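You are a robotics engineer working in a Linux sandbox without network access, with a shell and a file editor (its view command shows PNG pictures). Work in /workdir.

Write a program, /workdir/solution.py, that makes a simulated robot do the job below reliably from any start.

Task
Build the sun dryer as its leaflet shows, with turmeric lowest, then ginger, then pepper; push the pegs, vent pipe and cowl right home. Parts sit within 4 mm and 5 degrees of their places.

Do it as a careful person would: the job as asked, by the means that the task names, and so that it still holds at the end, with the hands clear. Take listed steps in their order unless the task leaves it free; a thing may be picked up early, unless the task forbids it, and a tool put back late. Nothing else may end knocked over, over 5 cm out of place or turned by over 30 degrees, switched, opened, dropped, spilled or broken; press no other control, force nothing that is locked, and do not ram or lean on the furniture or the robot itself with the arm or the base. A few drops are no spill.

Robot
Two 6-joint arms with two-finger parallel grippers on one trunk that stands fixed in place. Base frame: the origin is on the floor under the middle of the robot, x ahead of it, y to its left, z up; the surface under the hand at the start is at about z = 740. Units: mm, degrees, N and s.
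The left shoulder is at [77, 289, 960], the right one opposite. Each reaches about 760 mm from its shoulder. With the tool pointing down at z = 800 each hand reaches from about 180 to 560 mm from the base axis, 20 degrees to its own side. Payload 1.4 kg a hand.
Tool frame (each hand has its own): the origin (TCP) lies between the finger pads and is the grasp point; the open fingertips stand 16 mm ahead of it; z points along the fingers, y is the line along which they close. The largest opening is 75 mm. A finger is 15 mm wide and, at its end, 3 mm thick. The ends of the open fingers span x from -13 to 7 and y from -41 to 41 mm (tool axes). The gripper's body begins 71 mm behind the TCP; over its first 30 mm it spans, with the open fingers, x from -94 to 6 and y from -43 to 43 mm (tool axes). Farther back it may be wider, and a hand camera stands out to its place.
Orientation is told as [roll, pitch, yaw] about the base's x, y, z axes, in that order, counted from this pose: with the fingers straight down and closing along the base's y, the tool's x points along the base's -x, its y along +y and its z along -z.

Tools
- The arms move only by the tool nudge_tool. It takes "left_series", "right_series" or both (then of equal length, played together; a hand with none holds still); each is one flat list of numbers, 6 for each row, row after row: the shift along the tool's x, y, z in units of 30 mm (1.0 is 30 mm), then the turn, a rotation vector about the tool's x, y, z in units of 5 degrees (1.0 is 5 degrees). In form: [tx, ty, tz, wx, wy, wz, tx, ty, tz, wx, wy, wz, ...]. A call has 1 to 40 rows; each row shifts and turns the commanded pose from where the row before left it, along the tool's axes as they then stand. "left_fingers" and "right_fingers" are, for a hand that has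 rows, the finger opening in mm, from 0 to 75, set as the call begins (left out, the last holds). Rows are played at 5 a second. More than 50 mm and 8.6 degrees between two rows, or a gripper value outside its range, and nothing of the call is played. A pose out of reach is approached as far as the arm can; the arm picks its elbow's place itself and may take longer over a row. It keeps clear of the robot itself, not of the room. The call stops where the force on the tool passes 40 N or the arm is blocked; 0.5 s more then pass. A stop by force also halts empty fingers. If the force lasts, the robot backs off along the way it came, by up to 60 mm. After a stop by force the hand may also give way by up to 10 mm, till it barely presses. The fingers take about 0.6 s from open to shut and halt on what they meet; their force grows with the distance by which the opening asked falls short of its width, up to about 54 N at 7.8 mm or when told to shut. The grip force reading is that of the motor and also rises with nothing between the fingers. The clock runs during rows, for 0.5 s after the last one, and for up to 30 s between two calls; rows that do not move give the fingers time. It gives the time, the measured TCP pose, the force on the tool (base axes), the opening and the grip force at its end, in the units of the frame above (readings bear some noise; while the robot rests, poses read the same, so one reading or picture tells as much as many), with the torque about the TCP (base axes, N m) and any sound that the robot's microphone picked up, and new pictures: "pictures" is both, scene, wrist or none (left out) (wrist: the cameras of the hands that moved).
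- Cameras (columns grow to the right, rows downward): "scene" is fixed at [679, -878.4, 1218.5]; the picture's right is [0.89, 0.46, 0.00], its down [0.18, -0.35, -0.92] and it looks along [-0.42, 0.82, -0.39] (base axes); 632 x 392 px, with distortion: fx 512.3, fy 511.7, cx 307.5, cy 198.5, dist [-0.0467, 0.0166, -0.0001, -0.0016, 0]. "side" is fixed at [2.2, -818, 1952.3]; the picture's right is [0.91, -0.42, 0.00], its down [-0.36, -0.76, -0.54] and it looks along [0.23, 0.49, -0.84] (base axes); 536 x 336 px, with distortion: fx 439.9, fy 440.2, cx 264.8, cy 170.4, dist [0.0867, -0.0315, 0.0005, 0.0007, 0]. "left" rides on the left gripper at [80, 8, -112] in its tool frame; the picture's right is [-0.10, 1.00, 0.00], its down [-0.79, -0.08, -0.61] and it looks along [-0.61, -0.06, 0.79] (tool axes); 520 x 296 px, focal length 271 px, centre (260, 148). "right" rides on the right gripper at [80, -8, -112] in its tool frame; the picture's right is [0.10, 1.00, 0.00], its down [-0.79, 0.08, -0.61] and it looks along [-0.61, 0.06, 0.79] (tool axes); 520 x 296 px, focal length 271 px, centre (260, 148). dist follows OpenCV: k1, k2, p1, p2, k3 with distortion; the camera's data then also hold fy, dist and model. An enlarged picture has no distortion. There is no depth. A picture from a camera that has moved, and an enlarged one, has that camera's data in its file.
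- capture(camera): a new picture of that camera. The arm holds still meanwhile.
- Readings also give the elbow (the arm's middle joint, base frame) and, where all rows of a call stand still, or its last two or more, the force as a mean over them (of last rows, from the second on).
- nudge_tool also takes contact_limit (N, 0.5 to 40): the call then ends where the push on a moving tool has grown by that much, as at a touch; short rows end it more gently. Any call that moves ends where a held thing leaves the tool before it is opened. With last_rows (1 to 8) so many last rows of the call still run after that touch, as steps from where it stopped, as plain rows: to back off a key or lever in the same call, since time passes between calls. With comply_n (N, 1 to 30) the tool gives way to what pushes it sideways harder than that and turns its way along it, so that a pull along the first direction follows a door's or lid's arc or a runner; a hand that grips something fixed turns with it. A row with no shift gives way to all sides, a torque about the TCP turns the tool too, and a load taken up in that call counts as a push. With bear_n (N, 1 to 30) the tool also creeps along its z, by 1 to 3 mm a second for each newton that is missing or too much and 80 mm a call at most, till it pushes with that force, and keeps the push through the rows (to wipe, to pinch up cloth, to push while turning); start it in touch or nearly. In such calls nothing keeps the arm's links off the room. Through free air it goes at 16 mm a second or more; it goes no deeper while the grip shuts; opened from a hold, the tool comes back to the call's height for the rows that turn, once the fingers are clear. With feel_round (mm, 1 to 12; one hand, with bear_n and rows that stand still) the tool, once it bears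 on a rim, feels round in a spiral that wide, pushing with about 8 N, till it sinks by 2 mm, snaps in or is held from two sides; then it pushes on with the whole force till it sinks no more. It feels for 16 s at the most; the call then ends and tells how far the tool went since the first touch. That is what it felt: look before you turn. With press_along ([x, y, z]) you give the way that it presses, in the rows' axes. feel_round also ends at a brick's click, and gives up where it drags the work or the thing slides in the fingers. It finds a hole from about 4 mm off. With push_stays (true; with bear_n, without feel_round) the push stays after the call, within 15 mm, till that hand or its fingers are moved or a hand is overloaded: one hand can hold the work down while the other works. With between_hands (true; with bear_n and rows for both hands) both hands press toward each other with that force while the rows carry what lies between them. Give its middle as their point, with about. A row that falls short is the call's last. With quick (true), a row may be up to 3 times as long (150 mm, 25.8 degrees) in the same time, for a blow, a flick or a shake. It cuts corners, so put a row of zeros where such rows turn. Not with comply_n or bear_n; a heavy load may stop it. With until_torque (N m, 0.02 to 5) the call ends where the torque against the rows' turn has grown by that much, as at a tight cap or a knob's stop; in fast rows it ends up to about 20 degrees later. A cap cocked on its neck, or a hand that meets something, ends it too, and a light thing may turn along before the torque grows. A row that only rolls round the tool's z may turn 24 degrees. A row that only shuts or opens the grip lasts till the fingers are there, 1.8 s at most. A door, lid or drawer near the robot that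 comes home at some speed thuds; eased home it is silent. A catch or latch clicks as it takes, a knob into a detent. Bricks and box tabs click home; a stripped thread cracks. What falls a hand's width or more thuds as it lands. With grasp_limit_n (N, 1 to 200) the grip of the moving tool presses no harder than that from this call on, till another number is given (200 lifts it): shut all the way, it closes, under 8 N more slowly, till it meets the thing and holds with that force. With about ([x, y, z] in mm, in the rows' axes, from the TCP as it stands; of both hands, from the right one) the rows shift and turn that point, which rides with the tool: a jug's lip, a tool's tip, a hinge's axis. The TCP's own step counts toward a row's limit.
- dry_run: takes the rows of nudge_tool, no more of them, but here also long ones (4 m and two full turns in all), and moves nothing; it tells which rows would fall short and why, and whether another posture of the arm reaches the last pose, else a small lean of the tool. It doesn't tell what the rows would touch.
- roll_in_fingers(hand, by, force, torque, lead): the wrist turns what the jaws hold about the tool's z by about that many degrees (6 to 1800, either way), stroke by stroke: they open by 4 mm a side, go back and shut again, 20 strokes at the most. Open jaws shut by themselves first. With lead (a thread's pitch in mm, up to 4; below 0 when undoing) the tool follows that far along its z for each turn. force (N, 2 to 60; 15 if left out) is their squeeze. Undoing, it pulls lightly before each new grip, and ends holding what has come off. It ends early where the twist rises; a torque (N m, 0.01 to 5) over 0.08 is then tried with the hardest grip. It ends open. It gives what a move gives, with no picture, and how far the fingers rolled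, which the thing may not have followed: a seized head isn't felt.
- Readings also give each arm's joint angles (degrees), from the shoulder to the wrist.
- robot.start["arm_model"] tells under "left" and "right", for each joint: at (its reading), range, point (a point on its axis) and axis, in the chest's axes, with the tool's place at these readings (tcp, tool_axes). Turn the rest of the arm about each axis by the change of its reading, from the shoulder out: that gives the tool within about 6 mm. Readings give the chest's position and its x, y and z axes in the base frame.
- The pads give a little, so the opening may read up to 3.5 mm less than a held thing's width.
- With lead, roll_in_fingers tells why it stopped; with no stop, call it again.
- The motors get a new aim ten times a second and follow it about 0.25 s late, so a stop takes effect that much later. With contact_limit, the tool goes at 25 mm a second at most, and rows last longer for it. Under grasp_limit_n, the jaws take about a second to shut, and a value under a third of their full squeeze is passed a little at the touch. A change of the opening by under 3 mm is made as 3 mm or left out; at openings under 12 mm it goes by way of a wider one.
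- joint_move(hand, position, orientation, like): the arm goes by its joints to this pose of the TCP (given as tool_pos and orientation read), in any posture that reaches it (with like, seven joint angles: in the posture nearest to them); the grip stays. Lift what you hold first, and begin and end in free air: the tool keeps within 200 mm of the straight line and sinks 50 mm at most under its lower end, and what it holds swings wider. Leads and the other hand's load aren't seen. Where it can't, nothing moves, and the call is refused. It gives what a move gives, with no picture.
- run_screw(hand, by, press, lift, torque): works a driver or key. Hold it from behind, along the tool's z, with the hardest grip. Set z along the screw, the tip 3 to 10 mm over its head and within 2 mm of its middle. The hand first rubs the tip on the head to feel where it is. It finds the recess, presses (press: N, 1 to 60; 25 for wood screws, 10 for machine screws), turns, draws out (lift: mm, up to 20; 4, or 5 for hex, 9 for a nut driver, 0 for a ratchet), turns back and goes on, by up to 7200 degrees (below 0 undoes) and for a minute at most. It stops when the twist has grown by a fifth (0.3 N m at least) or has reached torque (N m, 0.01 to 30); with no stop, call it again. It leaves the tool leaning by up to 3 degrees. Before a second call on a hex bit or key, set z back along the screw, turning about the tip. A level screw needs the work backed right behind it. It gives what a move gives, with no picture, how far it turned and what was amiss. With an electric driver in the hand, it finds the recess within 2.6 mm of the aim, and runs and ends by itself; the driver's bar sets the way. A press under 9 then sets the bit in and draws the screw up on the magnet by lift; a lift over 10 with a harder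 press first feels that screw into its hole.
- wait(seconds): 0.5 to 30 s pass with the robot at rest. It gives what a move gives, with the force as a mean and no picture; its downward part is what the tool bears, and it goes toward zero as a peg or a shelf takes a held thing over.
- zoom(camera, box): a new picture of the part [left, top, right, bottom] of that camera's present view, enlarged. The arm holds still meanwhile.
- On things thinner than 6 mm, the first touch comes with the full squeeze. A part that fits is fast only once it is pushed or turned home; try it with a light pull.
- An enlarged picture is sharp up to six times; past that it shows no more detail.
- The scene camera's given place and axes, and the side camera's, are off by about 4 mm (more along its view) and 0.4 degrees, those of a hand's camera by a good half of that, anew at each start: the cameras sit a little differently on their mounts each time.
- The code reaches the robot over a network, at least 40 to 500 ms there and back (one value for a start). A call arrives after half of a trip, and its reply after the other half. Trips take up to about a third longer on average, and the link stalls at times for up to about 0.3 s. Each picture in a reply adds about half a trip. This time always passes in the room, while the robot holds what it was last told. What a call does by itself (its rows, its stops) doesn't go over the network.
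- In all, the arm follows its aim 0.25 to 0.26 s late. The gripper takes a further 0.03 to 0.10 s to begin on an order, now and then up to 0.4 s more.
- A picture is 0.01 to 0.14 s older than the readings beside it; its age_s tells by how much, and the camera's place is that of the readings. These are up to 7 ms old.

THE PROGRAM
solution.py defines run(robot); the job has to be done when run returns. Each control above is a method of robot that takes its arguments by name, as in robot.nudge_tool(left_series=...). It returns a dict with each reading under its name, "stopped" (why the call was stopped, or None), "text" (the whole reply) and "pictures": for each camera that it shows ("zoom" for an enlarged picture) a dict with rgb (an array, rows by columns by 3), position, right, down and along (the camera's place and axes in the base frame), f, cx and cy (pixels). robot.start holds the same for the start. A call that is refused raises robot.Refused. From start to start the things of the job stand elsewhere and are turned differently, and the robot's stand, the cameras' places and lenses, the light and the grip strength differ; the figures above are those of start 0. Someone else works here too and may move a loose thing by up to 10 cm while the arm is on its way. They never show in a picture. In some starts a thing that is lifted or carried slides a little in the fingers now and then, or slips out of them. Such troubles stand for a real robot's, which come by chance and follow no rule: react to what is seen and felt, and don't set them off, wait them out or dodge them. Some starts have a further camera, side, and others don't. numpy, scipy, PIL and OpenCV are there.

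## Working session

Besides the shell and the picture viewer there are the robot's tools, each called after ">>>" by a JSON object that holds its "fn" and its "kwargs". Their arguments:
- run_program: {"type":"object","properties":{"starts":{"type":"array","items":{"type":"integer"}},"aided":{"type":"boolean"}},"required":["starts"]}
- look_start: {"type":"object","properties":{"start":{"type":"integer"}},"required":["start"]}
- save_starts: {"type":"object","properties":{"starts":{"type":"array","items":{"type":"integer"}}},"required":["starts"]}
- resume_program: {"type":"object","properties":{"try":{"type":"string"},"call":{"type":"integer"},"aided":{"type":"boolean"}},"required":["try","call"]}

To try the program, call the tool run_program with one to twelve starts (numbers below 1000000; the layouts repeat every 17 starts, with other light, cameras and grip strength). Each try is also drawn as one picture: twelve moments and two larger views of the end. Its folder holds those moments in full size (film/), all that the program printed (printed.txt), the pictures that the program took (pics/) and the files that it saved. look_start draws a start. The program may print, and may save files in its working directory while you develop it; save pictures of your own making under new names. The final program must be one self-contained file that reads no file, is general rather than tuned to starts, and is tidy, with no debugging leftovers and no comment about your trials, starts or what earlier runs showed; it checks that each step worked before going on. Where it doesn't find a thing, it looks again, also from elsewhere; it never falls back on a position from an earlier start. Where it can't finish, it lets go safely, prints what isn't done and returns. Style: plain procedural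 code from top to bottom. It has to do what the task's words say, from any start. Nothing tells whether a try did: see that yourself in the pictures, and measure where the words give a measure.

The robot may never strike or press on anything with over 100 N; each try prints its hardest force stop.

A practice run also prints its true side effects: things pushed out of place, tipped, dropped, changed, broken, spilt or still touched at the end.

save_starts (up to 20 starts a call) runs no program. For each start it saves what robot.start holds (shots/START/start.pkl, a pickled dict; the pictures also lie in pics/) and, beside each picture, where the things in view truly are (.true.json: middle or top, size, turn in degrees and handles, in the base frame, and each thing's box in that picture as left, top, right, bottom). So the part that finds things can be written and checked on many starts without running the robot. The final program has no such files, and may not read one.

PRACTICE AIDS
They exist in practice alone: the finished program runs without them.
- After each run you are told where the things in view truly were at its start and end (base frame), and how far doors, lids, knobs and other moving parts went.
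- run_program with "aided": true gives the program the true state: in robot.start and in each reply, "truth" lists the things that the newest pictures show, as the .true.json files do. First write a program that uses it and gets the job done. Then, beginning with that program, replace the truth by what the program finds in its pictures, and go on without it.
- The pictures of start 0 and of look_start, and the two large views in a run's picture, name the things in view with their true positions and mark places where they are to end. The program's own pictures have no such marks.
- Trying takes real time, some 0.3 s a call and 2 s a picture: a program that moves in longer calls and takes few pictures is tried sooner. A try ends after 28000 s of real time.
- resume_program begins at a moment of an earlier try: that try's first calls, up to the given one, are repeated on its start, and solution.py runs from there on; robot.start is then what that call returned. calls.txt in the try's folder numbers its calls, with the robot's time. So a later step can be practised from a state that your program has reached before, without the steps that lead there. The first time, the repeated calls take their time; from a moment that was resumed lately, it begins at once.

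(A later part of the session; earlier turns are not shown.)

```bash
cd /workdir && cat src/50_finding*
```

```text
# ---------------------------------------------------------------- finding things on the bench

MAP_CORNER, MAP_SIZE = np.array([130.0, -660.0]), np.array([690, 1320])  # the part of the bench that is searched
POOR_MATCH, FAIR_MATCH, SURE_MATCH = 0.35, 0.55, 0.72
# How materials look against the bare bench (lightness, red over blue, red over green, roughness), and the spread.
SHADES = {'table': ((-0.03, 0, 0, 0.03), (0.2, 0.06, 0.04, 0.25)), 'paper': ((0, 0.05, 0.04, 0), (0.35, 0.08, 0.05, 1)),
          'slate': ((-0.62, -0.04, 0.01, 0), (0.25, 0.06, 0.04, 1)), 'black': ((-1, 0, 0.02, 0), (0.35, 0.09, 0.05, 1)),
          'pine': ((-0.25, 0.36, 0.15, 0), (0.55, 0.12, 0.05, 1)), 'teak': ((-0.55, 0.56, 0.31, 0), (0.45, 0.18, 0.08, 1)),
          'peg': ((-0.62, 0.18, 0.18, 0), (0.3, 0.12, 0.09, 1)), 'metal': ((-0.1, -0.01, 0.01, 0.22), (0.45, 0.06, 0.04, 0.1))}
NO_CLUE = 0.2  # the likeness that speaks neither for nor against a thing
FLIPS = np.concatenate([turn(axis, [90, 180, 270]) for axis in 'xyz'])
SPICES = {'turmeric': (-0.38, 0.45, 0.27), 'ginger': (-0.26, 0.2, 0.07), 'pepper': (-0.64, 0.02, 0)}


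def revisit(picture):
    """Puts the arms' states back to what they were for a picture."""
    for hand in HANDS:
        set_state(hand, picture['state'][hand])


def open_pixels(picture, leave_out):
    """Where a picture shows the map's part of the bench and nothing that is known, and those points of the bench."""
    revisit(picture)
    scene, small = stage(picture['camera'], leave_out), np.array(picture['size']) // 4
    rays = rays_through(picture, (np.indices(small).T.reshape(-1, 2) + 0.5) * picture['size'] / small - 0.5)
    eye = inv(scene['to_camera'])
    points = rays * ((eye[2, 3] - TABLE) / np.maximum(-rays @ eye[2, :3], 1e-3))[:, None]
    hidden = np.isfinite(cast(scene['solids'], rays, 0, False)[0]) | behind_balls(points, scene['balls'])
    shown = cv2.erode((~hidden & (rays @ eye[2, :3] < -0.1)).reshape(small[::-1]).astype(np.uint8), np.ones((3, 3)))
    return shown > 0, apply(eye, points).reshape(*small[::-1], 3)


def shades(picture, shown, points):
    """Each pixel's colour against that of the bare bench, whose shading is fitted as a smooth surface."""
    colours = layer(picture, 'log') @ np.array([[0.33, 1, 1], [0.34, 0, -1], [0.33, -1, 0]], np.float32)
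    small = cv2.resize(colours, shown.shape[::-1], interpolation=cv2.INTER_AREA)
    u, v = np.meshgrid(np.linspace(-1, 1, shown.shape[1]), np.linspace(-1, 1, shown.shape[0]))
    terms = np.dstack([np.ones_like(u), u, v, u * u, u * v, v * v])
    bench = shown & (np.abs(points[..., 0] - 410) < 220) & (np.abs(points[..., 1]) < 560)
    if bench.sum() < 100:
        return None
    values, basis = small[bench], terms[bench]
    pale = values[values[:, 0] - values[:, 1] >= np.median(values[:, 0] - values[:, 1])]
    fit = np.outer(np.eye(6)[0], np.median(pale, 0))
    for _ in range(4):
        weights = np.exp(-0.5 * (((values - basis @ fit) / (0.12, 0.04, 0.03)) ** 2).sum(1))
        fit = np.linalg.solve((basis.T * weights) @ basis + np.diag([1e-6] + [3] * 5), (basis.T * weights) @ values)
    colours -= cv2.resize((terms @ fit).astype(np.float32), picture['size'])
    light = colours[..., 0]
    roughness = np.sqrt(np.maximum(cv2.blur(light ** 2, (7, 7)) - cv2.blur(light, (7, 7)) ** 2, 0))
    return np.dstack([colours, np.minimum(roughness, 0.3)])


def likeness(colours, material):
    mean, deviation = np.array(SHADES[material], np.float32)
    return np.exp(-0.5 * np.square((colours - mean) / deviation) @ np.ones(4, np.float32))


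def bench_views(pictures, leave_out=()):
    """For each picture, how much its pixels look like each material, where it counts, and its camera's matrix."""
    views = []
    for picture in pictures:
        shown, points = open_pixels(picture, leave_out)
        if picture.get('shades') is None:
            picture['shades'] = shades(picture, shown, points)
        if picture['shades'] is not None:
            K = np.array([[picture['f'], 0, picture['cx'] - 0.5], [0, picture['f'], picture['cy'] - 0.5], [0, 0, 1]])
            views.append(dict(shades=picture['shades'], matrix=K @ inv(pose(picture['eye']))[:3],
                              shown=cv2.resize(shown.astype(np.float32), picture['size'])))
    return views


def material_map(views, material, height, cell, unseen=0.1):
    """How much each cell of the bench's map looks like a material at a height, from 0 to 1, in the views that show it."""
    rows, columns = (MAP_SIZE // cell).tolist()
    cells = np.array([[0, cell, MAP_CORNER[0]], [cell, 0, MAP_CORNER[1]], [0, 0, TABLE + height], [0, 0, 1]])
    total = np.zeros((rows, columns, 2), np.float32) + np.float32((0.5 * unseen, 0.5))
    for view in views:
        if material not in view:
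            view[material] = np.dstack([likeness(view['shades'], material) * view['shown'], view['shown']])
        total += cv2.warpPerspective(view[material], view['matrix'] @ cells, (columns, rows),
                                     flags=cv2.INTER_LINEAR | cv2.WARP_INVERSE_MAP)
    return total[..., 0] / total[..., 1]


def stencils(model, rest, cell):
    """What a resting thing shows from above, with the bench around it: for each material, a mask for each height."""
    side = 3 * (2 * int((np.linalg.norm(apply(rest, model['corners'])[:, :2], axis=1).max() + 12) / cell) + 3)
    points = (np.indices((side, side)).reshape(2, -1).T - (side - 1) / 2) * cell / 3
    depth, material, _ = cast([(model, shift(z=5000) @ turn('x', 180) @ rest)],
                              np.column_stack([points * (1, -1) / 5000, np.ones(len(points))]))
    bare = np.isinf(depth)
    level = np.round((5000 - np.minimum(depth, 5000)) / (4 * cell)) * 4 * cell
    away = cv2.distanceTransform(bare.reshape(side, side).astype(np.uint8), cv2.DIST_L2, 3).ravel() * cell / 3
    areas = {name: (away > 2) & (away < 12) if name == 'table' else material == MATERIALS.index(name) for name in SHADES}
    return {name: {height: np.float32((area & (level == height)).reshape(side // 3, 3, -1, 3).sum((1, 3)) / area.sum())
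                   for height in np.unique(level[area])} for name, area in areas.items() if area.sum() > 0.02 * (~bare).sum()}


def candidates(views, kind, rest, count):
    """The poses on the bench where the views' colours best suit a thing, with their scores."""
    model = MODELS[kind]
    cell, step = (6, 6) if model['radius'] > 100 else (3, 6) if model['radius'] > 50 else (2, 15)
    layers = [[(material_map(views, material, height, cell), mask) for height, mask in masks.items()]
              for material, masks in stencils(model, rest, cell).items()]
    side, best, yaws = len(layers[0][0][1]), np.zeros(MAP_SIZE // cell), np.zeros(MAP_SIZE // cell)
    for yaw in range(0, (1, 360, 180)[model['turns']] if abs(rest[2, 2]) > 0.99 else 360, step):
        spin = cv2.getRotationMatrix2D(((side - 1) / 2,) * 2, yaw, 1)
        shares = [sum(cv2.filter2D(image, -1, cv2.warpAffine(mask, spin, (side, side))) for image, mask in parts) for parts in layers]
        score = np.prod(shares, 0)
        yaws[score > best] = yaw
        best = np.maximum(best, score)
    found = []
    for _ in range(count):
        at = np.unravel_index(best.argmax(), best.shape)
        found.append((shift(*(MAP_CORNER + cell * np.array(at)), TABLE) @ turn('z', yaws[at]) @ rest, best[at] ** (1 / len(layers))))
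        cv2.circle(best, (int(at[1]), int(at[0])), int(12 / cell) + 3, 0, -1)
    return found


def study_stored(pictures, name):
    """Fits a thing to earlier pictures in turn. Gives its mean match, counted down where few of them show it."""
    matches = []
    for picture in pictures:
        revisit(picture)
        matches += [fit['match'] for fit in study(picture, [name])]
    return np.sum(sorted(matches)[-3:]) / (min(len(matches), 3) + 0.25)


def by_sight(pictures, name):
    """The pictures that show a thing, those with the most of it first; and how much of its edges they show."""
    worths = []
    for picture in pictures:
        revisit(picture)
        samples = edge_samples(picture, model_of(name), relative(name, picture['eye'])[0], stage(picture['camera'], [name]), 100)
        worths.append(samples['weight'].sum())
    return [pictures[k] for k in np.argsort(worths)[::-1] if worths[k] > 4], sum(worths)


def resting_places(pictures, name):
    """Poses on the bench where a thing may rest, the likeliest first, each with its covariance."""
    views, model, places = bench_views(pictures), model_of(name), []
    for T, _ in sorted([found for rest in REST_POSES[KIND[name]] for found in candidates(views, KIND[name], rest, 14)],
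                       key=lambda found: -found[1])[:20]:
        flipped = model['turns'] == 2 and T[:3, 0] @ pose(name)[:3, 0] < 0
        places.append([(like, level_spread(name, like, 3 + model['radius'] / 12, 6))
                       for like in lookalikes(name, T @ turn('z', 180 * flipped))])
    return places


def colour_clue(picture, material):
    """How much each pixel speaks for a material and not for a known thing, and how far away the known things are."""
    revisit(picture)
    scene, small = stage(picture['camera']), np.array(picture['size']) // 2
    rays = rays_through(picture, (np.indices(small).T.reshape(-1, 2) + 0.5) * picture['size'] / small - 0.5)
    depth, known, _ = cast(scene['solids'], rays)
    depth = np.where(behind_balls(rays * 2000, scene['balls']), 0, np.minimum(depth, 2000))
    depth, known = [cv2.resize(np.float32(values.reshape(small[::-1])), picture['size'], interpolation=cv2.INTER_NEAREST)
                    for values in (depth, known)]
    rival = np.max([likeness(picture['shades'], other) * cv2.dilate(np.uint8(known == MATERIALS.index(other)), np.ones((5, 5)))
                    for other in SHADES if other != 'table'], 0)
    odds = np.log((likeness(picture['shades'], material) + 0.08) / (np.maximum(rival, NO_CLUE) + 0.08))
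    return dict(picture=picture, to_camera=scene['to_camera'], odds=odds, depth=cv2.erode(depth, np.ones((3, 3))))


def skin(model, count):
    """Points spread evenly over those faces of a model that are of its main material, from its middle; and their normals."""
    grid, views = (np.arange(3000)[:, None] * (0.7549, 0.5698) % 1 * 2 - 1) * model['radius'], []
    rays = np.column_stack([grid / 5000, np.ones(len(grid))])
    for view in np.concatenate([turn('x', [0, 90, 180, 270]), turn('y', [90, 270])]):
        depth, material, normal = cast([(model, shift(z=5000) @ view @ shift(*-model['middle']))], rays)
        points = rays * np.minimum(depth, 1e4)[:, None] - (0, 0, 5000)
        views.append(np.column_stack([points @ view[:3, :3], normal @ view[:3, :3], material]))
    found = np.stack(views, 1).reshape(-1, 7)
    return np.hsplit(found[found[:, 6] == model['materials'][0]][:count, :6], 2)


def coverage(clues, poses, points, normals, mm):
    """For each pose of a skin, how much it covers of what speaks for it, with the clues blurred by some mm."""
    total = np.minimum(apply(poses, points)[..., 2].min(1) - TABLE, 0) / 30
    for clue in clues:
        T = clue['to_camera'] @ poses
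        seen, blur = apply(T, points), 0.5 + mm * clue['picture']['f'] / max(np.median(T[:, 2, 3]), 150)
        facing = -((normals @ np.swapaxes(T[:, :3, :3], 1, 2)) * seen).sum(2) / np.linalg.norm(seen, axis=2)
        values = sample(np.dstack([cv2.GaussianBlur(clue['odds'], (0, 0), blur), clue['depth']]), project(clue['picture'], seen))
        total += (values[..., 0] * np.maximum(facing, 0) * (seen[..., 2] < values[..., 1] + 3)).mean(1)
    return total


def fallen_places(pictures, name, last):
    """Poses of any kind, about the last one known, that cover a thing's colour in the pictures; each with its covariance."""
    model, count, found = model_of(name), 3000, []
    middle, (points, normals) = apply(last, model['middle'])[0], skin(model, 160)
    clues = [colour_clue(picture, model['solids'][0][0]) for picture in pictures[:18] if picture.get('shades') is not None]
    for lean in (0.15, 0.5, 0.5, 2, 2, 2, 2):
        poses = from_twist(np.column_stack([middle + RNG.normal(0, 35 + 20 * lean, (count, 3)), RNG.normal(0, lean, (count, 3))]))
        poses[:, :3, :3] = poses[:, :3, :3] @ last[:3, :3]
        heights = RNG.random(count) ** 2 * max(apply(last, model['corners'])[:, 2].min() - TABLE, 35)
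        poses[:, 2, 3] += TABLE + heights - apply(poses, points)[..., 2].min(1)
        for mm in np.geomspace(25, 1.5, 18):
            scores = coverage(clues, poses, points, normals, mm / 5)
            best = poses[np.argsort(-scores)[:40]]
            steps = RNG.normal(0, mm, (400, 6)) * np.repeat([0.8, 1.4 / model['radius']], 3) * RNG.random((400, 1))
            parents = np.concatenate([best[(40 * RNG.random(400 - 10 * len(FLIPS)) ** 2).astype(int)], *[best[0] @ FLIPS] * 10])
            poses = np.concatenate([best, parents @ from_twist(steps)])
        upside_down = name in PANELS and poses[0, 2, 2] < 0
        found.append((scores.max(), poses[0] @ turn('x', 180 * upside_down) @ shift(*-model['middle'])))
        log('   fallen', lean, scores.max(), tw(poses[0]))  # DEV
    for _, T in sorted(found, key=lambda place: -place[0])[:3]:
        yield [(like, without_spin(name, spread(3, 200 / model['radius']))) for like in lookalikes(name, T)]


def find(name, pictures, guesses=()):
    """Searches stored pictures for a thing: at guessed poses, at rest on the bench or, if it was lost, in any pose.

    Tells whether it was found."""
    lost = name in W['nodes']
    if not lost:
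        put(name, None, np.eye(4), np.eye(6))
    now, before, results = dict(state=dict(W['state'])), (W['x'], W['P'], W['nodes'][name]), []
    places = resting_places(pictures, name)
    places[0] += [(T, without_spin(name, spread(1.5, 1.2))) for T in [*guesses, *[pose(name)] * lost]]
    for likes in itertools.chain(places, fallen_places(pictures, name, pose(name)) if lost else ()):
        for T, cov in likes:
            W['x'], W['P'] = before[0].copy(), before[1].copy()
            put(name, None, T, cov)
            shown, worth = by_sight(pictures, name)
            match = study_stored(shown[:4], name)
            results.append((match + 0.1 * np.log(worth + 1), match, W['x'], W['P'], W['nodes'][name], shown[4:]))
            log('   candidate', name, tw(pose(name)), match, worth)  # DEV
        W['x'], W['P'], W['nodes'][name] = before
        if max(result[1] for result in results) > SURE_MATCH:
            break
    results = [result for result in results if result[1] > GOOD_MATCH]
    if results:
        _, _, W['x'], W['P'], W['nodes'][name], others = max(results, key=lambda result: result[0])
        study_stored(others, name)
        W['things'].append(name)
    elif not lost:
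        del W['nodes'][name]
    revisit(now)
    return bool(results)


def contents_colour(pictures, name):
    """The mean colour inside a tray, and how far it can be trusted, from 0 to 1."""
    inside, colours = np.array([(x, y, 5.0) for x in range(-45, 46, 6) for y in range(-27, 28, 6)]), [np.zeros(4)]
    for picture in [picture for picture in pictures if picture.get('shades') is not None]:
        revisit(picture)
        scene, points = stage(picture['camera'], [name]), apply(relative(name, picture['eye'])[0], inside)
        uv = project(picture, points)
        shown = within(picture, uv, 2) & (points[:, 2] > 20) & in_sight(points, scene['solids'], scene['balls'])
        colours += list(sample(picture['shades'], uv[None])[0, shown])
    return np.mean(colours, 0)[:3], min((len(colours) - 1) / len(inside), 1)


def name_trays(pictures):
    """Shares out the names of the trays that aren't built in yet by the colours of their contents."""
    now, names = dict(state=dict(W['state'])), [name for name in TRAYS if name not in W['seated']]
    colours = {name: contents_colour(pictures, name) for name in names if name in W['things']}
    revisit(now)
    log('   trays', colours)  # DEV
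    renamed = min((dict(zip(names, order)) for order in itertools.permutations(names)), key=lambda renamed: sum(
        trust * np.square((colour - SPICES[renamed[name]]) * (1, 2, 3)).sum() for name, (colour, trust) in colours.items()))
    W['nodes'] = {renamed.get(name, name): node for name, node in W['nodes'].items()}
    W['things'] = [renamed.get(name, name) for name in W['things']]


def note_bench(pictures):
    """Notes the outline of the bare bench, and boxes around what stands on it and is no part of the job."""
    now, views = dict(state=dict(W['state'])), bench_views(pictures)
    revisit(now)
    bare = cv2.erode(np.uint8(material_map(views, 'table', 0, 3) > 0.6), np.ones((5, 5)))
    corners = cv2.convexHull(cv2.findNonZero(bare))
    W['bench'] = ConvexHull(MAP_CORNER + 3 * corners[:, 0, ::-1]).equations
    strange, W['unseen'] = cv2.erode(cv2.fillConvexPoly(np.zeros_like(bare), corners, 1), np.ones((21, 21)), borderValue=0), []
    for low, high in ((0, 35), (45, 120)):
        strange = cv2.morphologyEx(strange & (material_map(views, 'table', low, 3, 1.0) < 0.45), cv2.MORPH_OPEN, np.ones((4, 4)))
        for column, row, columns, rows, _ in cv2.connectedComponentsWithStats(strange)[2][1:]:
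            (x0, y0), (x1, y1) = MAP_CORNER + 3 * np.array([(row - 1, column - 1), (row + rows, column + columns)])
            W['unseen'].append((x0, x1, y0, y1, 0, TABLE + high, 0))
```

```bash
cd /workdir && cat src/60_plan* src/65_sites*
```

```text
# ---------------------------------------------------------------- clearance

ROOM = [(-200, 1000, -1500, 1500, 0, TABLE, 0), (850, 1000, -1500, 1500, 0, 2000, 0)]  # the bench and the wall
ARM_BALLS = ((0, [(0, 0, -70, 50), (10, 0, -10, 55)]),
             (1, [(0, 0, z, 38) for z in (60, 110, 160, 210)] + [(0, 0, 264, 52)]),
             (2, [(x, 0, 60, 38) for x in (30, 75, 120, 165, 205)] + [(245, 0, 60, 46)]),
             (3, [(35, 0, 40, 40), (74, 0, 40, 44)]),
             (5, [(-44, 0, -170, 38), (-44, 0, -135, 34), (-44, 0, -105, 36), (-76, 0, -100, 20), (86, 0, -122, 27)]
              + [(x, 0, -123, 15) for x in (-5, 13, 31, 49, 67)]))
PARK = np.array([-35.0, -10, 85, 70, 90, 0])
TRAVEL_ROOM = 16.0
JOINT_WEIGHTS = np.array([1, 1, 1, 0.6, 0.5, 0.35])


def arm_balls(hand, q):
    """Centres and radii of the balls that stand for an arm, down to its gripper's body."""
    frames = link_frames(hand, q, pose('mount ' + hand))
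    centres = [apply(frames[link], np.array(balls)[:, :3]) for link, balls in ARM_BALLS]
    return np.concatenate(centres, -2), np.array([ball[3] for _, balls in ARM_BALLS for ball in balls], float)


def gripper_balls(gap):
    """Balls (x, y, z, radius) that stand for the fingers and their guide, in the tool's frame."""
    balls = [(-60, 13, -52, 13), (-83, 13, -60, 12)]
    for z in (14.5, 10, 4, -3, -11, -20, -31, -47):
        front, radius = np.interp(z, (-37, 16), (-45, -5)), np.interp(z, (-59, -37, 16), (27, 20, 3)) / 2
        balls += [(x, radius, z, radius) for x in np.linspace(front + radius, 7 - radius, 3)]
    balls = np.array(balls) + (0, gap / 2, 0, 0)
    guide = [(x, y, -76, 19) for x in (-80, -56, -32, -8) for y in (12, 34 + gap / 4)]
    balls = np.vstack([balls, guide])
    return np.vstack([balls, balls * (1, -1, 1, 1)])


def load_balls(name, T):
    """Small balls over the outline of a thing that has the pose T."""
    points = []
    for limits in model_of(name)['boxes']:
        low, high, inset = limits[0:6:2] + 3, limits[1:6:2] - 3, 0.2 * limits[6] * np.array([1, 1, 0])
        points += itertools.product(*[np.linspace(a, b, int(np.ceil(max(b - a - 5, 0) / 26)) + 1)
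                                      for a, b in zip(low + inset, high - inset)])
    return np.column_stack([apply(T, points), np.full(len(points), 3.0)])


def thing_boxes(name, T):
    return [(T, limits, 0.0) for limits in model_of(name)['boxes']]


def obstacles(hand, leave_out=(), other_arm=True):
    """What a hand must keep clear of, as (frame, limits, padding)."""
    found = [(np.eye(4), np.array(limits, float), 0.0) for limits in ROOM + W['unseen']]
    for name in W['things']:
        if name not in leave_out:
            found += thing_boxes(name, pose(name))
    other = OTHER[hand]
    q = true_joints(other) if other_arm else PARK
    centres, radii = arm_balls(other, q)
    found += [(shift(*centre), np.zeros(7), radius + 15) for centre, radius in zip(centres, radii)]
    tool = link_frames(other, q, pose('mount ' + other))[5]
    return found + [(tool, np.array([-90, 5, -55, 55, -90, 10, 0.0]), 15.0)]


def gaps_to(centres, radii, boxes):
    """For each set of balls (N, K, 3), the least distance to the boxes, up to 40 mm."""
    least = np.full(len(centres), 40.0)
    if not len(centres):
        return least
    centres = centres.astype(np.float32)
    low, high = centres.min(0) - radii[:, None] - 40, centres.max(0) + radii[:, None] + 40
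    for T, limits, padding in boxes:
        half = (limits[1:6:2] - limits[0:6:2]) / 2
        middle, extent = apply(T, limits[0:6:2] + half)[0], np.abs(T[:3, :3]) @ half + padding
        near = ((low < middle + extent) & (high > middle - extent)).all(1)
        if near.any():
            beyond = np.abs((centres[:, near] - middle.astype(np.float32)) @ T[:3, :3].astype(np.float32))
            beyond = np.maximum(beyond - (half - limits[6] * np.array([1, 1, 0])).astype(np.float32), 0)
            across = np.maximum(np.hypot(beyond[..., 0], beyond[..., 1]) - limits[6], 0)
            least = np.minimum(least, (np.hypot(across, beyond[..., 2]) - radii[near]).min(1) - padding)
    return least


def joints_for(hand, T):
    return solve_joints(hand, T, pose('mount ' + hand))


def tool_at(hand, q):
    return link_frames(hand, q, pose('mount ' + hand))[5]


def joint_room(hand, q):
    """Degrees to the nearest joint limit; negative out of reach."""
    both = np.stack([q, q - W['x'][W['arms'][hand]][:6]])
    return np.nan_to_num(np.minimum(both - JOINT_MIN, JOINT_MAX - both).min(-1).min(0), nan=-99)


def clearance(hand, q, balls, boxes, least_room=0):
    """Least distance (mm) of an arm, with the given balls on its tool, from the boxes and from itself; -99 out of reach."""
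    result = np.full(len(q), -99.0)
    reached = np.flatnonzero(joint_room(hand, q) > least_room)
    for part in np.array_split(reached, len(reached) // 400 + 1):
        arm, radii = arm_balls(hand, q[part])
        centres = np.concatenate([arm, apply(tool_at(hand, q[part]), balls[:, :3])], 1)
        radii = np.r_[radii + 3, balls[:, 3]]
        outer = np.r_[19, np.arange(25, len(radii), 5)]
        own = np.linalg.norm(centres[:, outer, None] - arm[:, None, :12], axis=-1) - radii[outer, None] - radii[:12]
        result[part] = np.minimum(gaps_to(centres[:, 2:], radii[2:], boxes), own.min((1, 2), initial=40))
    return result


# ---------------------------------------------------------------- paths

def leg_is_free(hand, a, b, ends, balls, boxes, upright, narrow):
    """Whether the straight way in joint space is clear; within narrow (mm) of the path's ends, their own room will do."""
    q = np.linspace(a, b, int(np.linalg.norm((b - a) * JOINT_WEIGHTS) / 1.2) + 3)
    tool = tool_at(hand, q)
    tilts = np.zeros(1) if upright is None else np.degrees(np.arccos(np.clip(tool[:, 2, :3] @ upright, -1, 1)))
    if tilts.max() > max(9, tilts[0] + 1, tilts[-1] + 1):
        return False
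    need = np.min([room - 0.7 + 0.12 * np.maximum(np.linalg.norm(tool[:, :3, 3] - at, axis=1) - narrow, 0) for at, room in ends], 0)
    most = min(TRAVEL_ROOM, 4 + 0.06 * np.linalg.norm(ends[0][0] - ends[1][0]))
    return (clearance(hand, q, balls, boxes, -20) > np.minimum(need, most)).all()


def sample_stops(hand, start, goal, upright, count, wide):
    """Joint angles for possible stops on the way: above and behind both ends, and scattered between them."""
    ends = tool_at(hand, np.array([start, goal]))
    raised = (shift(z=np.array([15, 30, 50, 75, 100, 130, 160.0]))[:, None] @ ends).reshape(-1, 4, 4)
    backed = (ends @ shift(z=-np.array([20, 40, 70.0]))[:, None]).reshape(-1, 4, 4)
    T = tool_at(hand, start + (goal - start) * np.clip(RNG.uniform(-0.4, 1.4, (count, 1)), 0, 1))
    size = wide * RNG.uniform(0.2, 1, (count, 1))
    if upright is None:
        lean = RNG.normal(0, 0.3, (count, 3)) * size
    else:
        lean = np.cross(T[:, :3, :3] @ upright, (0, 0, 1))
    T[:, :3, :3] = (turn('z', RNG.normal(0, 25, count) * size[:, 0])[:, :3, :3] @ Rotation.from_rotvec(lean).as_matrix()
                    @ T[:, :3, :3])
    T[:, :3, 3] += np.column_stack([RNG.normal(0, 70, (count, 2)), RNG.uniform(-20, 220, count)]) * size
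    return joints_for(hand, np.concatenate([raised, backed, T]))


def wriggle_out(hand, q, room, balls, boxes):
    """Joint angles of small steps from a tight spot into the open, each toward more room or upward."""
    stops = [q]
    for _ in range(30):
        moves = np.clip(RNG.normal(0, (4, 4, 6, 2), (120, 4)), -8, 8)
        T = tool_at(hand, stops[-1])
        tries = joints_for(hand, shift(*(T[:3, 3] + moves[:, :3]).T) @ turn('z', moves[:, 3]) @ shift(*-T[:3, 3]) @ T)
        rooms = clearance(hand, tries, balls, boxes)
        best = (rooms + 0.25 * moves[:, 2]).argmax()
        if rooms[best] < room - 1:
            break
        stops.append(tries[best])
        if rooms[best] > TRAVEL_ROOM + 6:
            return stops
    return [q]


def way_out(hand, q, room, balls, boxes):
    """Joint angles of the stops on a short way from a tight spot into the open; a straight one if there is one."""
    T, distances = tool_at(hand, q), np.arange(6, 170, 6.0)
    directions = np.vstack([(0, 0, 1), -T[:3, 2], turn('z', np.arange(0, 360, 45.0))[:, :3, :3] @ (0.9, 0, 0.43)])
    stops = joints_for(hand, shift(*(distances[:, None, None] * directions).T) @ T)
    rooms = clearance(hand, stops.reshape(-1, 6), balls, boxes).reshape(len(directions), -1)
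    works = (np.minimum.accumulate(rooms, 1) > room - 1) & (rooms > TRAVEL_ROOM + 6)
    costs = np.where(works, np.outer([1, 1.2] + [2] * 8, distances), np.inf)
    direction, count = np.unravel_index(costs.argmin(), costs.shape)
    return [q, *stops[direction, count::-6][::-1]] if works.any() else wriggle_out(hand, q, room, balls, boxes)


def search_way(hand, start, goal, balls, boxes, upright):
    """Joint angles of the stops of a clear way through sampled poses, or None."""
    rooms = clearance(hand, np.array([start, goal]), balls, boxes, -20)
    ends = list(zip(tool_at(hand, np.array([start, goal]))[:, :3, 3], rooms))
    if leg_is_free(hand, start, goal, ends, balls, boxes, upright, 0):
        return [start, goal]
    for count, wide, narrow in ((120, 1.0, 0), (300, 1.0, 40), (400, 1.6, 90)):
        stops = sample_stops(hand, start, goal, upright, count, wide)
        room = clearance(hand, stops, balls, boxes)
        keep = (room > TRAVEL_ROOM + 6) | ((np.arange(len(stops)) < 20) & (room > rooms.min() - 1))
        stops = np.vstack([start, goal, stops[keep & (joint_room(hand, stops) > 1)][:130]])
        lengths = np.linalg.norm((stops[:, None] - stops) * JOINT_WEIGHTS, axis=2) ** 2 / 25 + 8
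        free, failures = set(), np.zeros(len(stops))
        for _ in range(120):
            total, before = dijkstra(lengths + 4 * (failures[:, None] + failures), indices=1, return_predecessors=True)
            if np.isinf(total[0]):
                break
            route = [0]
            while route[-1] != 1:
                route.append(before[route[-1]])
            for a, b in zip(route, route[1:]):
                if (a, b) not in free and not leg_is_free(hand, stops[a], stops[b], ends, balls, boxes, upright, narrow):
                    lengths[a, b] = lengths[b, a] = np.inf
                    failures[[a, b]] += 1
                    break
                free.add((a, b))
                lengths[a, b] = lengths[b, a] = min(lengths[a, b], 8)
            else:
                return list(stops[route])
    return None


def find_path(hand, start, goal, balls, boxes, upright=None):
    """Joint angles of the stops of a clear way, or None. upright is a tool direction that has to stay up."""
    rooms = clearance(hand, np.array([start, goal]), balls, boxes, -20)
    if joint_room(hand, goal) < -1 or rooms[1] < -3:
        return None
    ends = list(zip(tool_at(hand, np.array([start, goal]))[:, :3, 3], rooms))
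    if leg_is_free(hand, start, goal, ends, balls, boxes, upright, 80 * (np.linalg.norm(ends[0][0] - ends[1][0]) < 80)):
        return [start, goal]
    first, last = [way_out(hand, q, room, balls, boxes) if room < TRAVEL_ROOM + 3 else [q] for q, room in zip((start, goal), rooms)]
    middle = search_way(hand, first[-1], last[-1], balls, boxes, upright)
    if middle is None:
        return None
    stops, path = first[1:] + middle[1:-1] + last[::-1], [start]
    while stops:
        skip = next((k for k in range(len(stops) - 1, 0, -1) if leg_is_free(hand, path[-1], stops[k], ends, balls, boxes, upright, 0)), 0)
        path, stops = path + [stops[skip]], stops[skip + 1:]
    return path


# ---------------------------------------------------------------- grasps

def grasp_table(points, across, tilts, width, play, bite=10):
    """Tool poses on a thing: the fingers close along its axis `across`, lean about it and reach `bite` past a point.

    Each point comes with a cost; play is the room beside each open finger."""
    poses, costs = [], []
    for (x, y, z, cost), tilt, flip in itertools.product(points, tilts, (0, 180)):
        poses.append(shift(x, y, z) @ turn('z', 90 * (across == 'x')) @ turn('y', tilt) @ turn('z', flip) @ DOWN
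                     @ shift(z=bite - 16))
        costs.append(cost + abs(tilt) / 30)
    return dict(poses=np.array(poses), costs=np.array(costs), widths=np.full(len(poses), width),
                openings=np.full(len(poses), width + 2 * play))


def join_grasps(*tables):
    return {key: np.concatenate([table[key] for table in tables]) for key in tables[0]}


SPINS = turn('z', np.arange(0, 360, 15.0))
PANEL_GRASPS = grasp_table([(x, 0, 124 - depth, abs(x) / 10 + cost) for x in (-54, -36, -18, 0, 18, 36, 54)
                            for depth, cost in ((26, 0), (16, 1.5), (8, 3), (4, 5), (0, 8))], 'y', range(-84, 85, 6), 6, 4)
GRASPS = {
    'side': join_grasps(
        grasp_table([(0, y, z, abs(y) / 8 + (z - 122) / 6) for y in (-8, 0, 8) for z in (122, 134, 146)]
                    + [(0, -40, 113, 8), (0, 40, 113, 8)], 'x', range(-90, 91, 5), 16, 7),
        grasp_table([(0, 0, 140, 8), (0, 0, 146, 10), (-3.5, 0, 142, 16), (3.5, 0, 142, 16)], 'y', range(-80, 81, 5), 36, 7, 6)),
    'back': PANEL_GRASPS, 'pane': PANEL_GRASPS,
    'tray': grasp_table([(x, -45.7, z, abs(x) / 15 + (z - 12) / 2) for x in range(-48, 49, 12) for z in (12, 14)],
                        'y', range(-48, 49, 6), 6.6, 4, 4),
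    'roof': grasp_table([(0, 0, z, z - 20) for z in (20, 22, 24)], 'y', range(0, 46, 5), 38, 7, 6),
    'peg': join_grasps(
        grasp_table([(x, 0, z, z + (-10 - x) / 3) for x in (-10, -13) for z in (0, 1.5, 3)], 'y', range(-60, 61, 5), 14, 6, 4.5),
        grasp_table([(x, 0, 0, 14 + x / 3) for x in (10, 15, 20)], 'y', range(-60, 61, 5), 7, 5, 4.5),
        *[grasp_table([(-9, 0, 0, 12)], 'x', (-tilt, tilt), 18, 3.5, -1 - 4.95 * np.cos(np.radians(tilt - 45)))
          for tilt in range(20, 71, 5)]),  # by the head's two ends, with the fingertips just short of the shaft
    'pipe': grasp_table([(0, 0, z, abs(z - 40) / 4) for z in (24, 34, 40, 45)], 'y', range(0, 181, 5), 29.2, 7, 7),
    'cowl': grasp_table([(0, 0, 17, 0)], 'y', range(0, 66, 5), 48, 7, 8)}
GRASPS['roof'] = join_grasps(*[dict(GRASPS['roof'], poses=spin @ GRASPS['roof']['poses']) for spin in SPINS[:12]])
# The turns that leave a thing as it was.
ALIKE = {'side': SPINS[:1], 'holder': SPINS[:1], 'peg': turn('x', np.arange(0, 360, 90.0)), 'pipe': SPINS, 'cowl': SPINS,
         **dict.fromkeys(('base', 'back', 'pane', 'tray', 'roof'), SPINS[::12])}
# ---------------------------------------------------------------- where things are taken and set

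# The parts' places on the base, in the leaflet's order. The base is alike both ways round.
SEATS = {'side 1': shift(-80, 0, 20), 'side 2': turn('z', 180) @ shift(-80, 0, 20), 'back': shift(0, 58, 20),
         'turmeric': shift(z=50), 'ginger': shift(z=82), 'pepper': shift(z=114), 'pane': shift(0, -58, 20),
         'roof': shift(z=145), 'peg 1': shift(-88, 0, 164), 'peg 2': turn('z', 180) @ shift(-88, 0, 164),
         'pipe': shift(z=159), 'cowl': shift(z=203.2)}
STEPS = tuple(SEATS)
SIDES, PANELS, PEGS = ('side 1', 'side 2'), ('back', 'pane'), ('peg 1', 'peg 2')
PUSH_FITS = PEGS + ('pipe', 'cowl')
# A part's way in, as offsets from its seat: where it is looked at, just before the mouth, just inside it, and on.
INTO_SLOT = [(0, 0, 30), (0, 0, 24), (0, 0, 11)]
INTO_GROOVES = [(0, 0, 135), (0, 0, 129), (0, 0, 115), (0, 0, 80), (0, 0, 40)]
WAYS_IN = {'side': INTO_SLOT, 'back': INTO_GROOVES, 'pane': INTO_GROOVES,
           'tray': [(0, -132, 3), (0, -124, 3), (0, -106, 3), (0, -92, 3), (0, -45, 3), (0, 0, 3)],
           'roof': [(0, 0, 45), (0, 0, 39), (0, 0, 24)], 'peg': [(-36, 0, 16), (-33, 0, 0.5), (-21, 0, 0.5)],
           'pipe': [(0, 0, 24), (0, 0, 18), (0, 0, 5)], 'cowl': [(0, 0, 20), (0, 0, 14), (0, 0, 3)]}
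WAYS_OUT = {'tray': [(0, 0, 18), (0, -35, 18), (0, -70, 18)]}  # the empty hand's
RISE = [(0, 0, 18), (0, 0, 42)]


def bench_site(T):
    """A place on the bench, with the offsets that a hand passes with and without the thing; they avoid the shelf's edge."""
    out = np.clip(pose('shelf')[0, 3] + 45 - T[0, 3], 0, 40)
    return dict(frame=None, seat=T, pose=T, loaded=np.array([(out, 0, 44), (0, 0, 16)]),
                empty=np.add(RISE, [(0, 0, 0), (out, 0, 0)]), cost=0)


def holder_site(seat):
    return dict(bench_site(pose('holder') @ seat), frame='holder', seat=seat, loaded=np.array(INTO_SLOT, float))


def seat_site(name, home, short=0):
    """A place in the dryer. A peg is let go some way short of its home, where the fingers are clear of the tenon."""
    T = pose('base') @ home @ shift(-short)
    return dict(frame='base', seat=home @ shift(-short), home=home, pose=T, short=short, cost=short / 4,
                loaded=np.add(WAYS_IN[KIND[name]], (short, 0, 0)) @ T[:3, :3].T,
                empty=np.array(WAYS_OUT.get(KIND[name], RISE)) @ T[:3, :3].T)


def site_of(name):
    """The site where a thing stands now."""
    if name in W['seated']:
        return dict(seat_site(name, W['seated'][name]), pose=pose(name))
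    if W['nodes'][name]['parent'] == 'holder':
        return dict(holder_site(IN_HOLDER[name]), pose=pose(name))
    return bench_site(pose(name))


def is_taken(name, seat):
    return any(other != name and apart(seat, taken)[0] < 0.5 for other, taken in W['seated'].items())


def slots_for(name):
    """The sites in the dryer and in the holder where a part may be standing."""
    homes = [SEATS[panel] for panel in PANELS] if name in PANELS else [W['homes'][name]]
    shorts = range(0, 25, 6) if name in PEGS else (0,)
    sites = [seat_site(name, home, short) for home in homes if not is_taken(name, home) for short in shorts]
    return sites + ([holder_site(IN_HOLDER[name])] if name in IN_HOLDER else [])


def target_sites(name, home):
    return [seat_site(name, home, short) for short in ((8, 14, 19) if name in PEGS else (0,))]


def stopover_sites(name, count):
    """Free places where a part can be set down to be taken anew."""
    if name in PANELS:
        return [holder_site(IN_HOLDER[name])] + [seat_site(name, SEATS[panel]) for panel in PANELS if not is_taken(name, SEATS[panel])]
    T = (shift(RNG.uniform(200, 580, count), RNG.uniform(-480, 480, count), TABLE) @ turn('z', RNG.uniform(0, 360, count))
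         @ REST_POSES[KIND[name]][0])
    balls = load_balls(name, np.eye(4))
    centres = apply(T, balls[:, :3])
    on_bench = (centres[..., :2] @ W['bench'][:, :2].T + W['bench'][:, 2]).max((1, 2)) < -15
    boxes = [(np.eye(4), np.array(limits, float), 0.0) for limits in W['unseen']]
    boxes += [b for other in W['things'] if other != name for b in thing_boxes(other, pose(other))]
    gaps = np.where(on_bench, gaps_to(centres, balls[:, 3], boxes), 0)
    return [dict(bench_site(place), cost=(40 - gap) / 2) for place, gap in zip(T, gaps) if gap > 14]


def reach_at(hand, name, site, poses):
    """Joint angles along a site's ways for each like pose of the thing and each grasp, and the room they leave."""
    offsets = np.vstack([np.zeros(3), site['empty'], site['loaded']])
    q = joints_for(hand, shift(*offsets.T)[:, None, None] @ (site['pose'] @ ALIKE[KIND[name]][:, None] @ poses))
    return q, joint_room(hand, q).min(0)


def rate_grasps(hand, name, site, grasps, boxes, least=0.8):
    """Cost, by like pose and grasp, of handling a thing at a site; infinite where it can't be done."""
    q, room = reach_at(hand, name, site, grasps['poses'])
    gaps = np.where(room > least + 0.7, 40.0, -99.0)
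    for k, (width, opening) in itertools.product(range(len(q)), set(zip(grasps['widths'], grasps['openings']))):
        empty, alive = k <= len(site['empty']), (gaps > least) & (grasps['widths'] == width)
        gaps[alive] = np.minimum(gaps[alive], clearance(hand, q[k][alive], gripper_balls(opening if empty else width),
                                                        boxes + (thing_boxes(name, site['pose']) if empty else [])))
    rolled_over = ALIKE[KIND[name]][:, 2, 2, None] < 0.5
    costs = 50 / (np.maximum(room, 0) + 2) + 12 / (np.maximum(gaps - least, 0) + 1) + 40 * rolled_over + site['cost']
    return np.where(gaps > least, costs, np.inf)


def usable_grasps(hand, name, site, grasps, boxes):
    """Those grasps that serve at a site, the best first, with its cost added and turned to the best like pose."""
    grasps = subset(grasps, reach_at(hand, name, site, grasps['poses'])[1].max(0) > 1.5)
    costs = rate_grasps(hand, name, site, grasps, boxes)
    grasps = dict(grasps, costs=grasps['costs'] + costs.min(0), poses=ALIKE[KIND[name]][costs.argmin(0)] @ grasps['poses'])
    return subset(grasps, np.argsort(grasps['costs'])[:np.isfinite(grasps['costs']).sum()])


def transfers(hand, name, grasps, source, boxes, target):
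    """Plans for taking a thing at the source with some of the grasps, which all serve at the target."""
    grasps = usable_grasps(hand, name, source, grasps, boxes)
    return [dict(subset(grasps, k), hand=hand, source=source, target=target) for k in range(min(4, len(grasps['costs'])))]


def best_reach(hand, name, grasps, places):
    """For each of many poses of a thing, the most joint room that one of the grasps leaves above it."""
    poses = (ALIKE[KIND[name]][:, None] @ grasps['poses'][:40]).reshape(-1, 4, 4)
    poses = RNG.permutation(poses[(places[0] @ poses)[:, 2, 2] < -0.3])[:40]
    return joint_room(hand, joints_for(hand, shift(z=25) @ places[:, None] @ poses)).max(1, initial=-99)


def relays(name, source, boxes, endings, later):
    """Plans for bringing a thing to a stopover from which, among the later boxes, an ending (hand, grasps, target) can be had."""
    starts = {hand: usable_grasps(hand, name, source, GRASPS[KIND[name]], boxes[hand]) for hand in HANDS}
    stops = [stop for stop in stopover_sites(name, 4000)[:400] if apart(stop['pose'], source['pose'])[0] > 5]
    if not stops or not endings:
        return []
    places = np.array([stop['pose'] for stop in stops])
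    reach = np.minimum(np.max([best_reach(hand, name, starts[hand], places) for hand in HANDS], 0),
                       np.max([best_reach(hand, name, grasps, places) for hand, grasps, _ in endings], 0))
    plans = []
    for k in np.argsort([stop['cost'] for stop in stops] - np.minimum(reach, 20))[:60]:
        firsts = [plan for hand in HANDS for plan in transfers(
            hand, name, usable_grasps(hand, name, stops[k], subset(starts[hand], slice(150)), boxes[hand]),
            source, boxes[hand], stops[k])]
        onward = [plan['costs'] for hand, grasps, target in (endings if firsts else [])
                  for plan in transfers(hand, name, subset(grasps, slice(150)), stops[k], later[hand], target)]
        plans += [dict(plan, costs=plan['costs'] + min(onward)) for plan in (firsts if onward else [])]
        if len(plans) > 24:
            break
    return plans


def endings_at(name, targets, boxes):
    endings = [(hand, usable_grasps(hand, name, target, GRASPS[KIND[name]], boxes[hand]), target)
               for hand in HANDS for target in targets]
    return [ending for ending in endings if len(ending[1]['costs'])]


def direct_plans(name, source, endings, boxes):
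    return [plan for hand, grasps, target in endings for plan in transfers(hand, name, grasps, source, boxes[hand], target)]


def cheapest(plans):
    """The best of some plans; after setbacks, chance has a growing share in the choice."""
    if not plans:
        raise Setback('no grasp was found that serves both where it lies and where it goes')
    return min(plans, key=lambda plan: plan['costs'] * RNG.uniform(1, 1 + 0.1 * W['setbacks']))


def boxes_for(name):
    return {hand: obstacles(hand, [name], False) for hand in HANDS}


def choose_plan(name):
    """The hand and grasp with which to take a part: straight to its seat if that can be done, else to a stopover."""
    source, boxes = site_of(name), boxes_for(name)
    endings = endings_at(name, target_sites(name, W['homes'][name]), boxes)
    return cheapest(direct_plans(name, source, endings, boxes) or relays(name, source, boxes, endings, boxes))


def rehearse(degrees):
    """Goes through the steps in thought, with the dryer turned on its base and the farther side set first.

    Gives for each step the part's home, what will be in the way, the endings and the cost."""
    kept, steps = {key: W[key].copy() for key in ('x', 'P', 'nodes', 'seated')}, {}
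    homes = {name: turn('z', degrees) @ seat for name, seat in SEATS.items()}
    homes.update(zip(SIDES, sorted([SEATS[side] for side in SIDES], key=lambda seat: -(pose('base') @ seat)[0, 3])))
    for name, home in homes.items():
        boxes = boxes_for(name)
        endings = endings_at(name, target_sites(name, home), boxes)
        detour = (1000 if name == 'pane' else 60) + min([grasps['costs'][0] for _, grasps, _ in endings], default=5000)
        cost = min([plan['costs'] for plan in direct_plans(name, site_of(name), endings, boxes)], default=detour)
        steps[name] = dict(home=home, boxes=boxes, endings=endings, cost=cost)
        W['seated'][name] = home
        put(name, 'base', home, np.eye(6))
    W.update(kept)
    return steps


def plan_steps():
    """Chooses which way the dryer is to face and which peg goes where."""
    rehearsals, steps = [rehearse(0), rehearse(180)], {}
    for names in (PEGS, [name for name in STEPS if name not in PEGS]):
        best = np.argmin([sum(rehearsal[name]['cost'] for name in names) for rehearsal in rehearsals])
        steps.update({name: rehearsals[best][name] for name in names})
    return steps


def finger_depth(poses, x, y, z):
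    """How far the deepest of some points on a plane lies inside a finger's outline, for each tool pose."""
    points = apply(inv(poses), np.array(list(itertools.product([x], np.linspace(*y, 7), np.linspace(*z, 7)))))
    across, along = points[..., 0], points[..., 2]
    return np.minimum(np.minimum(16 - along, 7 - across), 0.8 * (across + 5) + 0.6 * (16 - along)).max(1)


def pinch_poses(count):
    """Tool poses in a peg's seat with one finger behind its head and the other on the tenon, beside its tip; and their costs."""
    lean, tilt, yaw, y, z = RNG.uniform((-75, -14, -20, -10, -4), (75, 14, 20, 10, 10), (count, 5)).T
    poses = (shift(-1, y, z) @ turn('z', yaw) @ turn('y', tilt) @ turn('x', lean) @ turn('z', RNG.choice((-90, 90), count))
             @ DOWN @ shift(z=-16))
    above_roof = apply(poses, box(-5, 7, -24, 24, 16, 16))[..., 2].min(1) + 7
    margins = np.min([finger_depth(poses, -18, (-7, 7), (-7, 7)) - 2, finger_depth(poses, 16, (-18, 18), (-7, 11.5)) - 2, above_roof]
                     + [-finger_depth(poses, x, (-3.5, 3.5), (-3.5, 3.5)) for x in (16, 26)], 0)
    keep = margins > 1.5
    return poses[keep], (np.hypot(tilt, yaw) / 6 + np.abs(lean) / 60 + 10 / np.clip(margins, 1, 3))[keep]
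```

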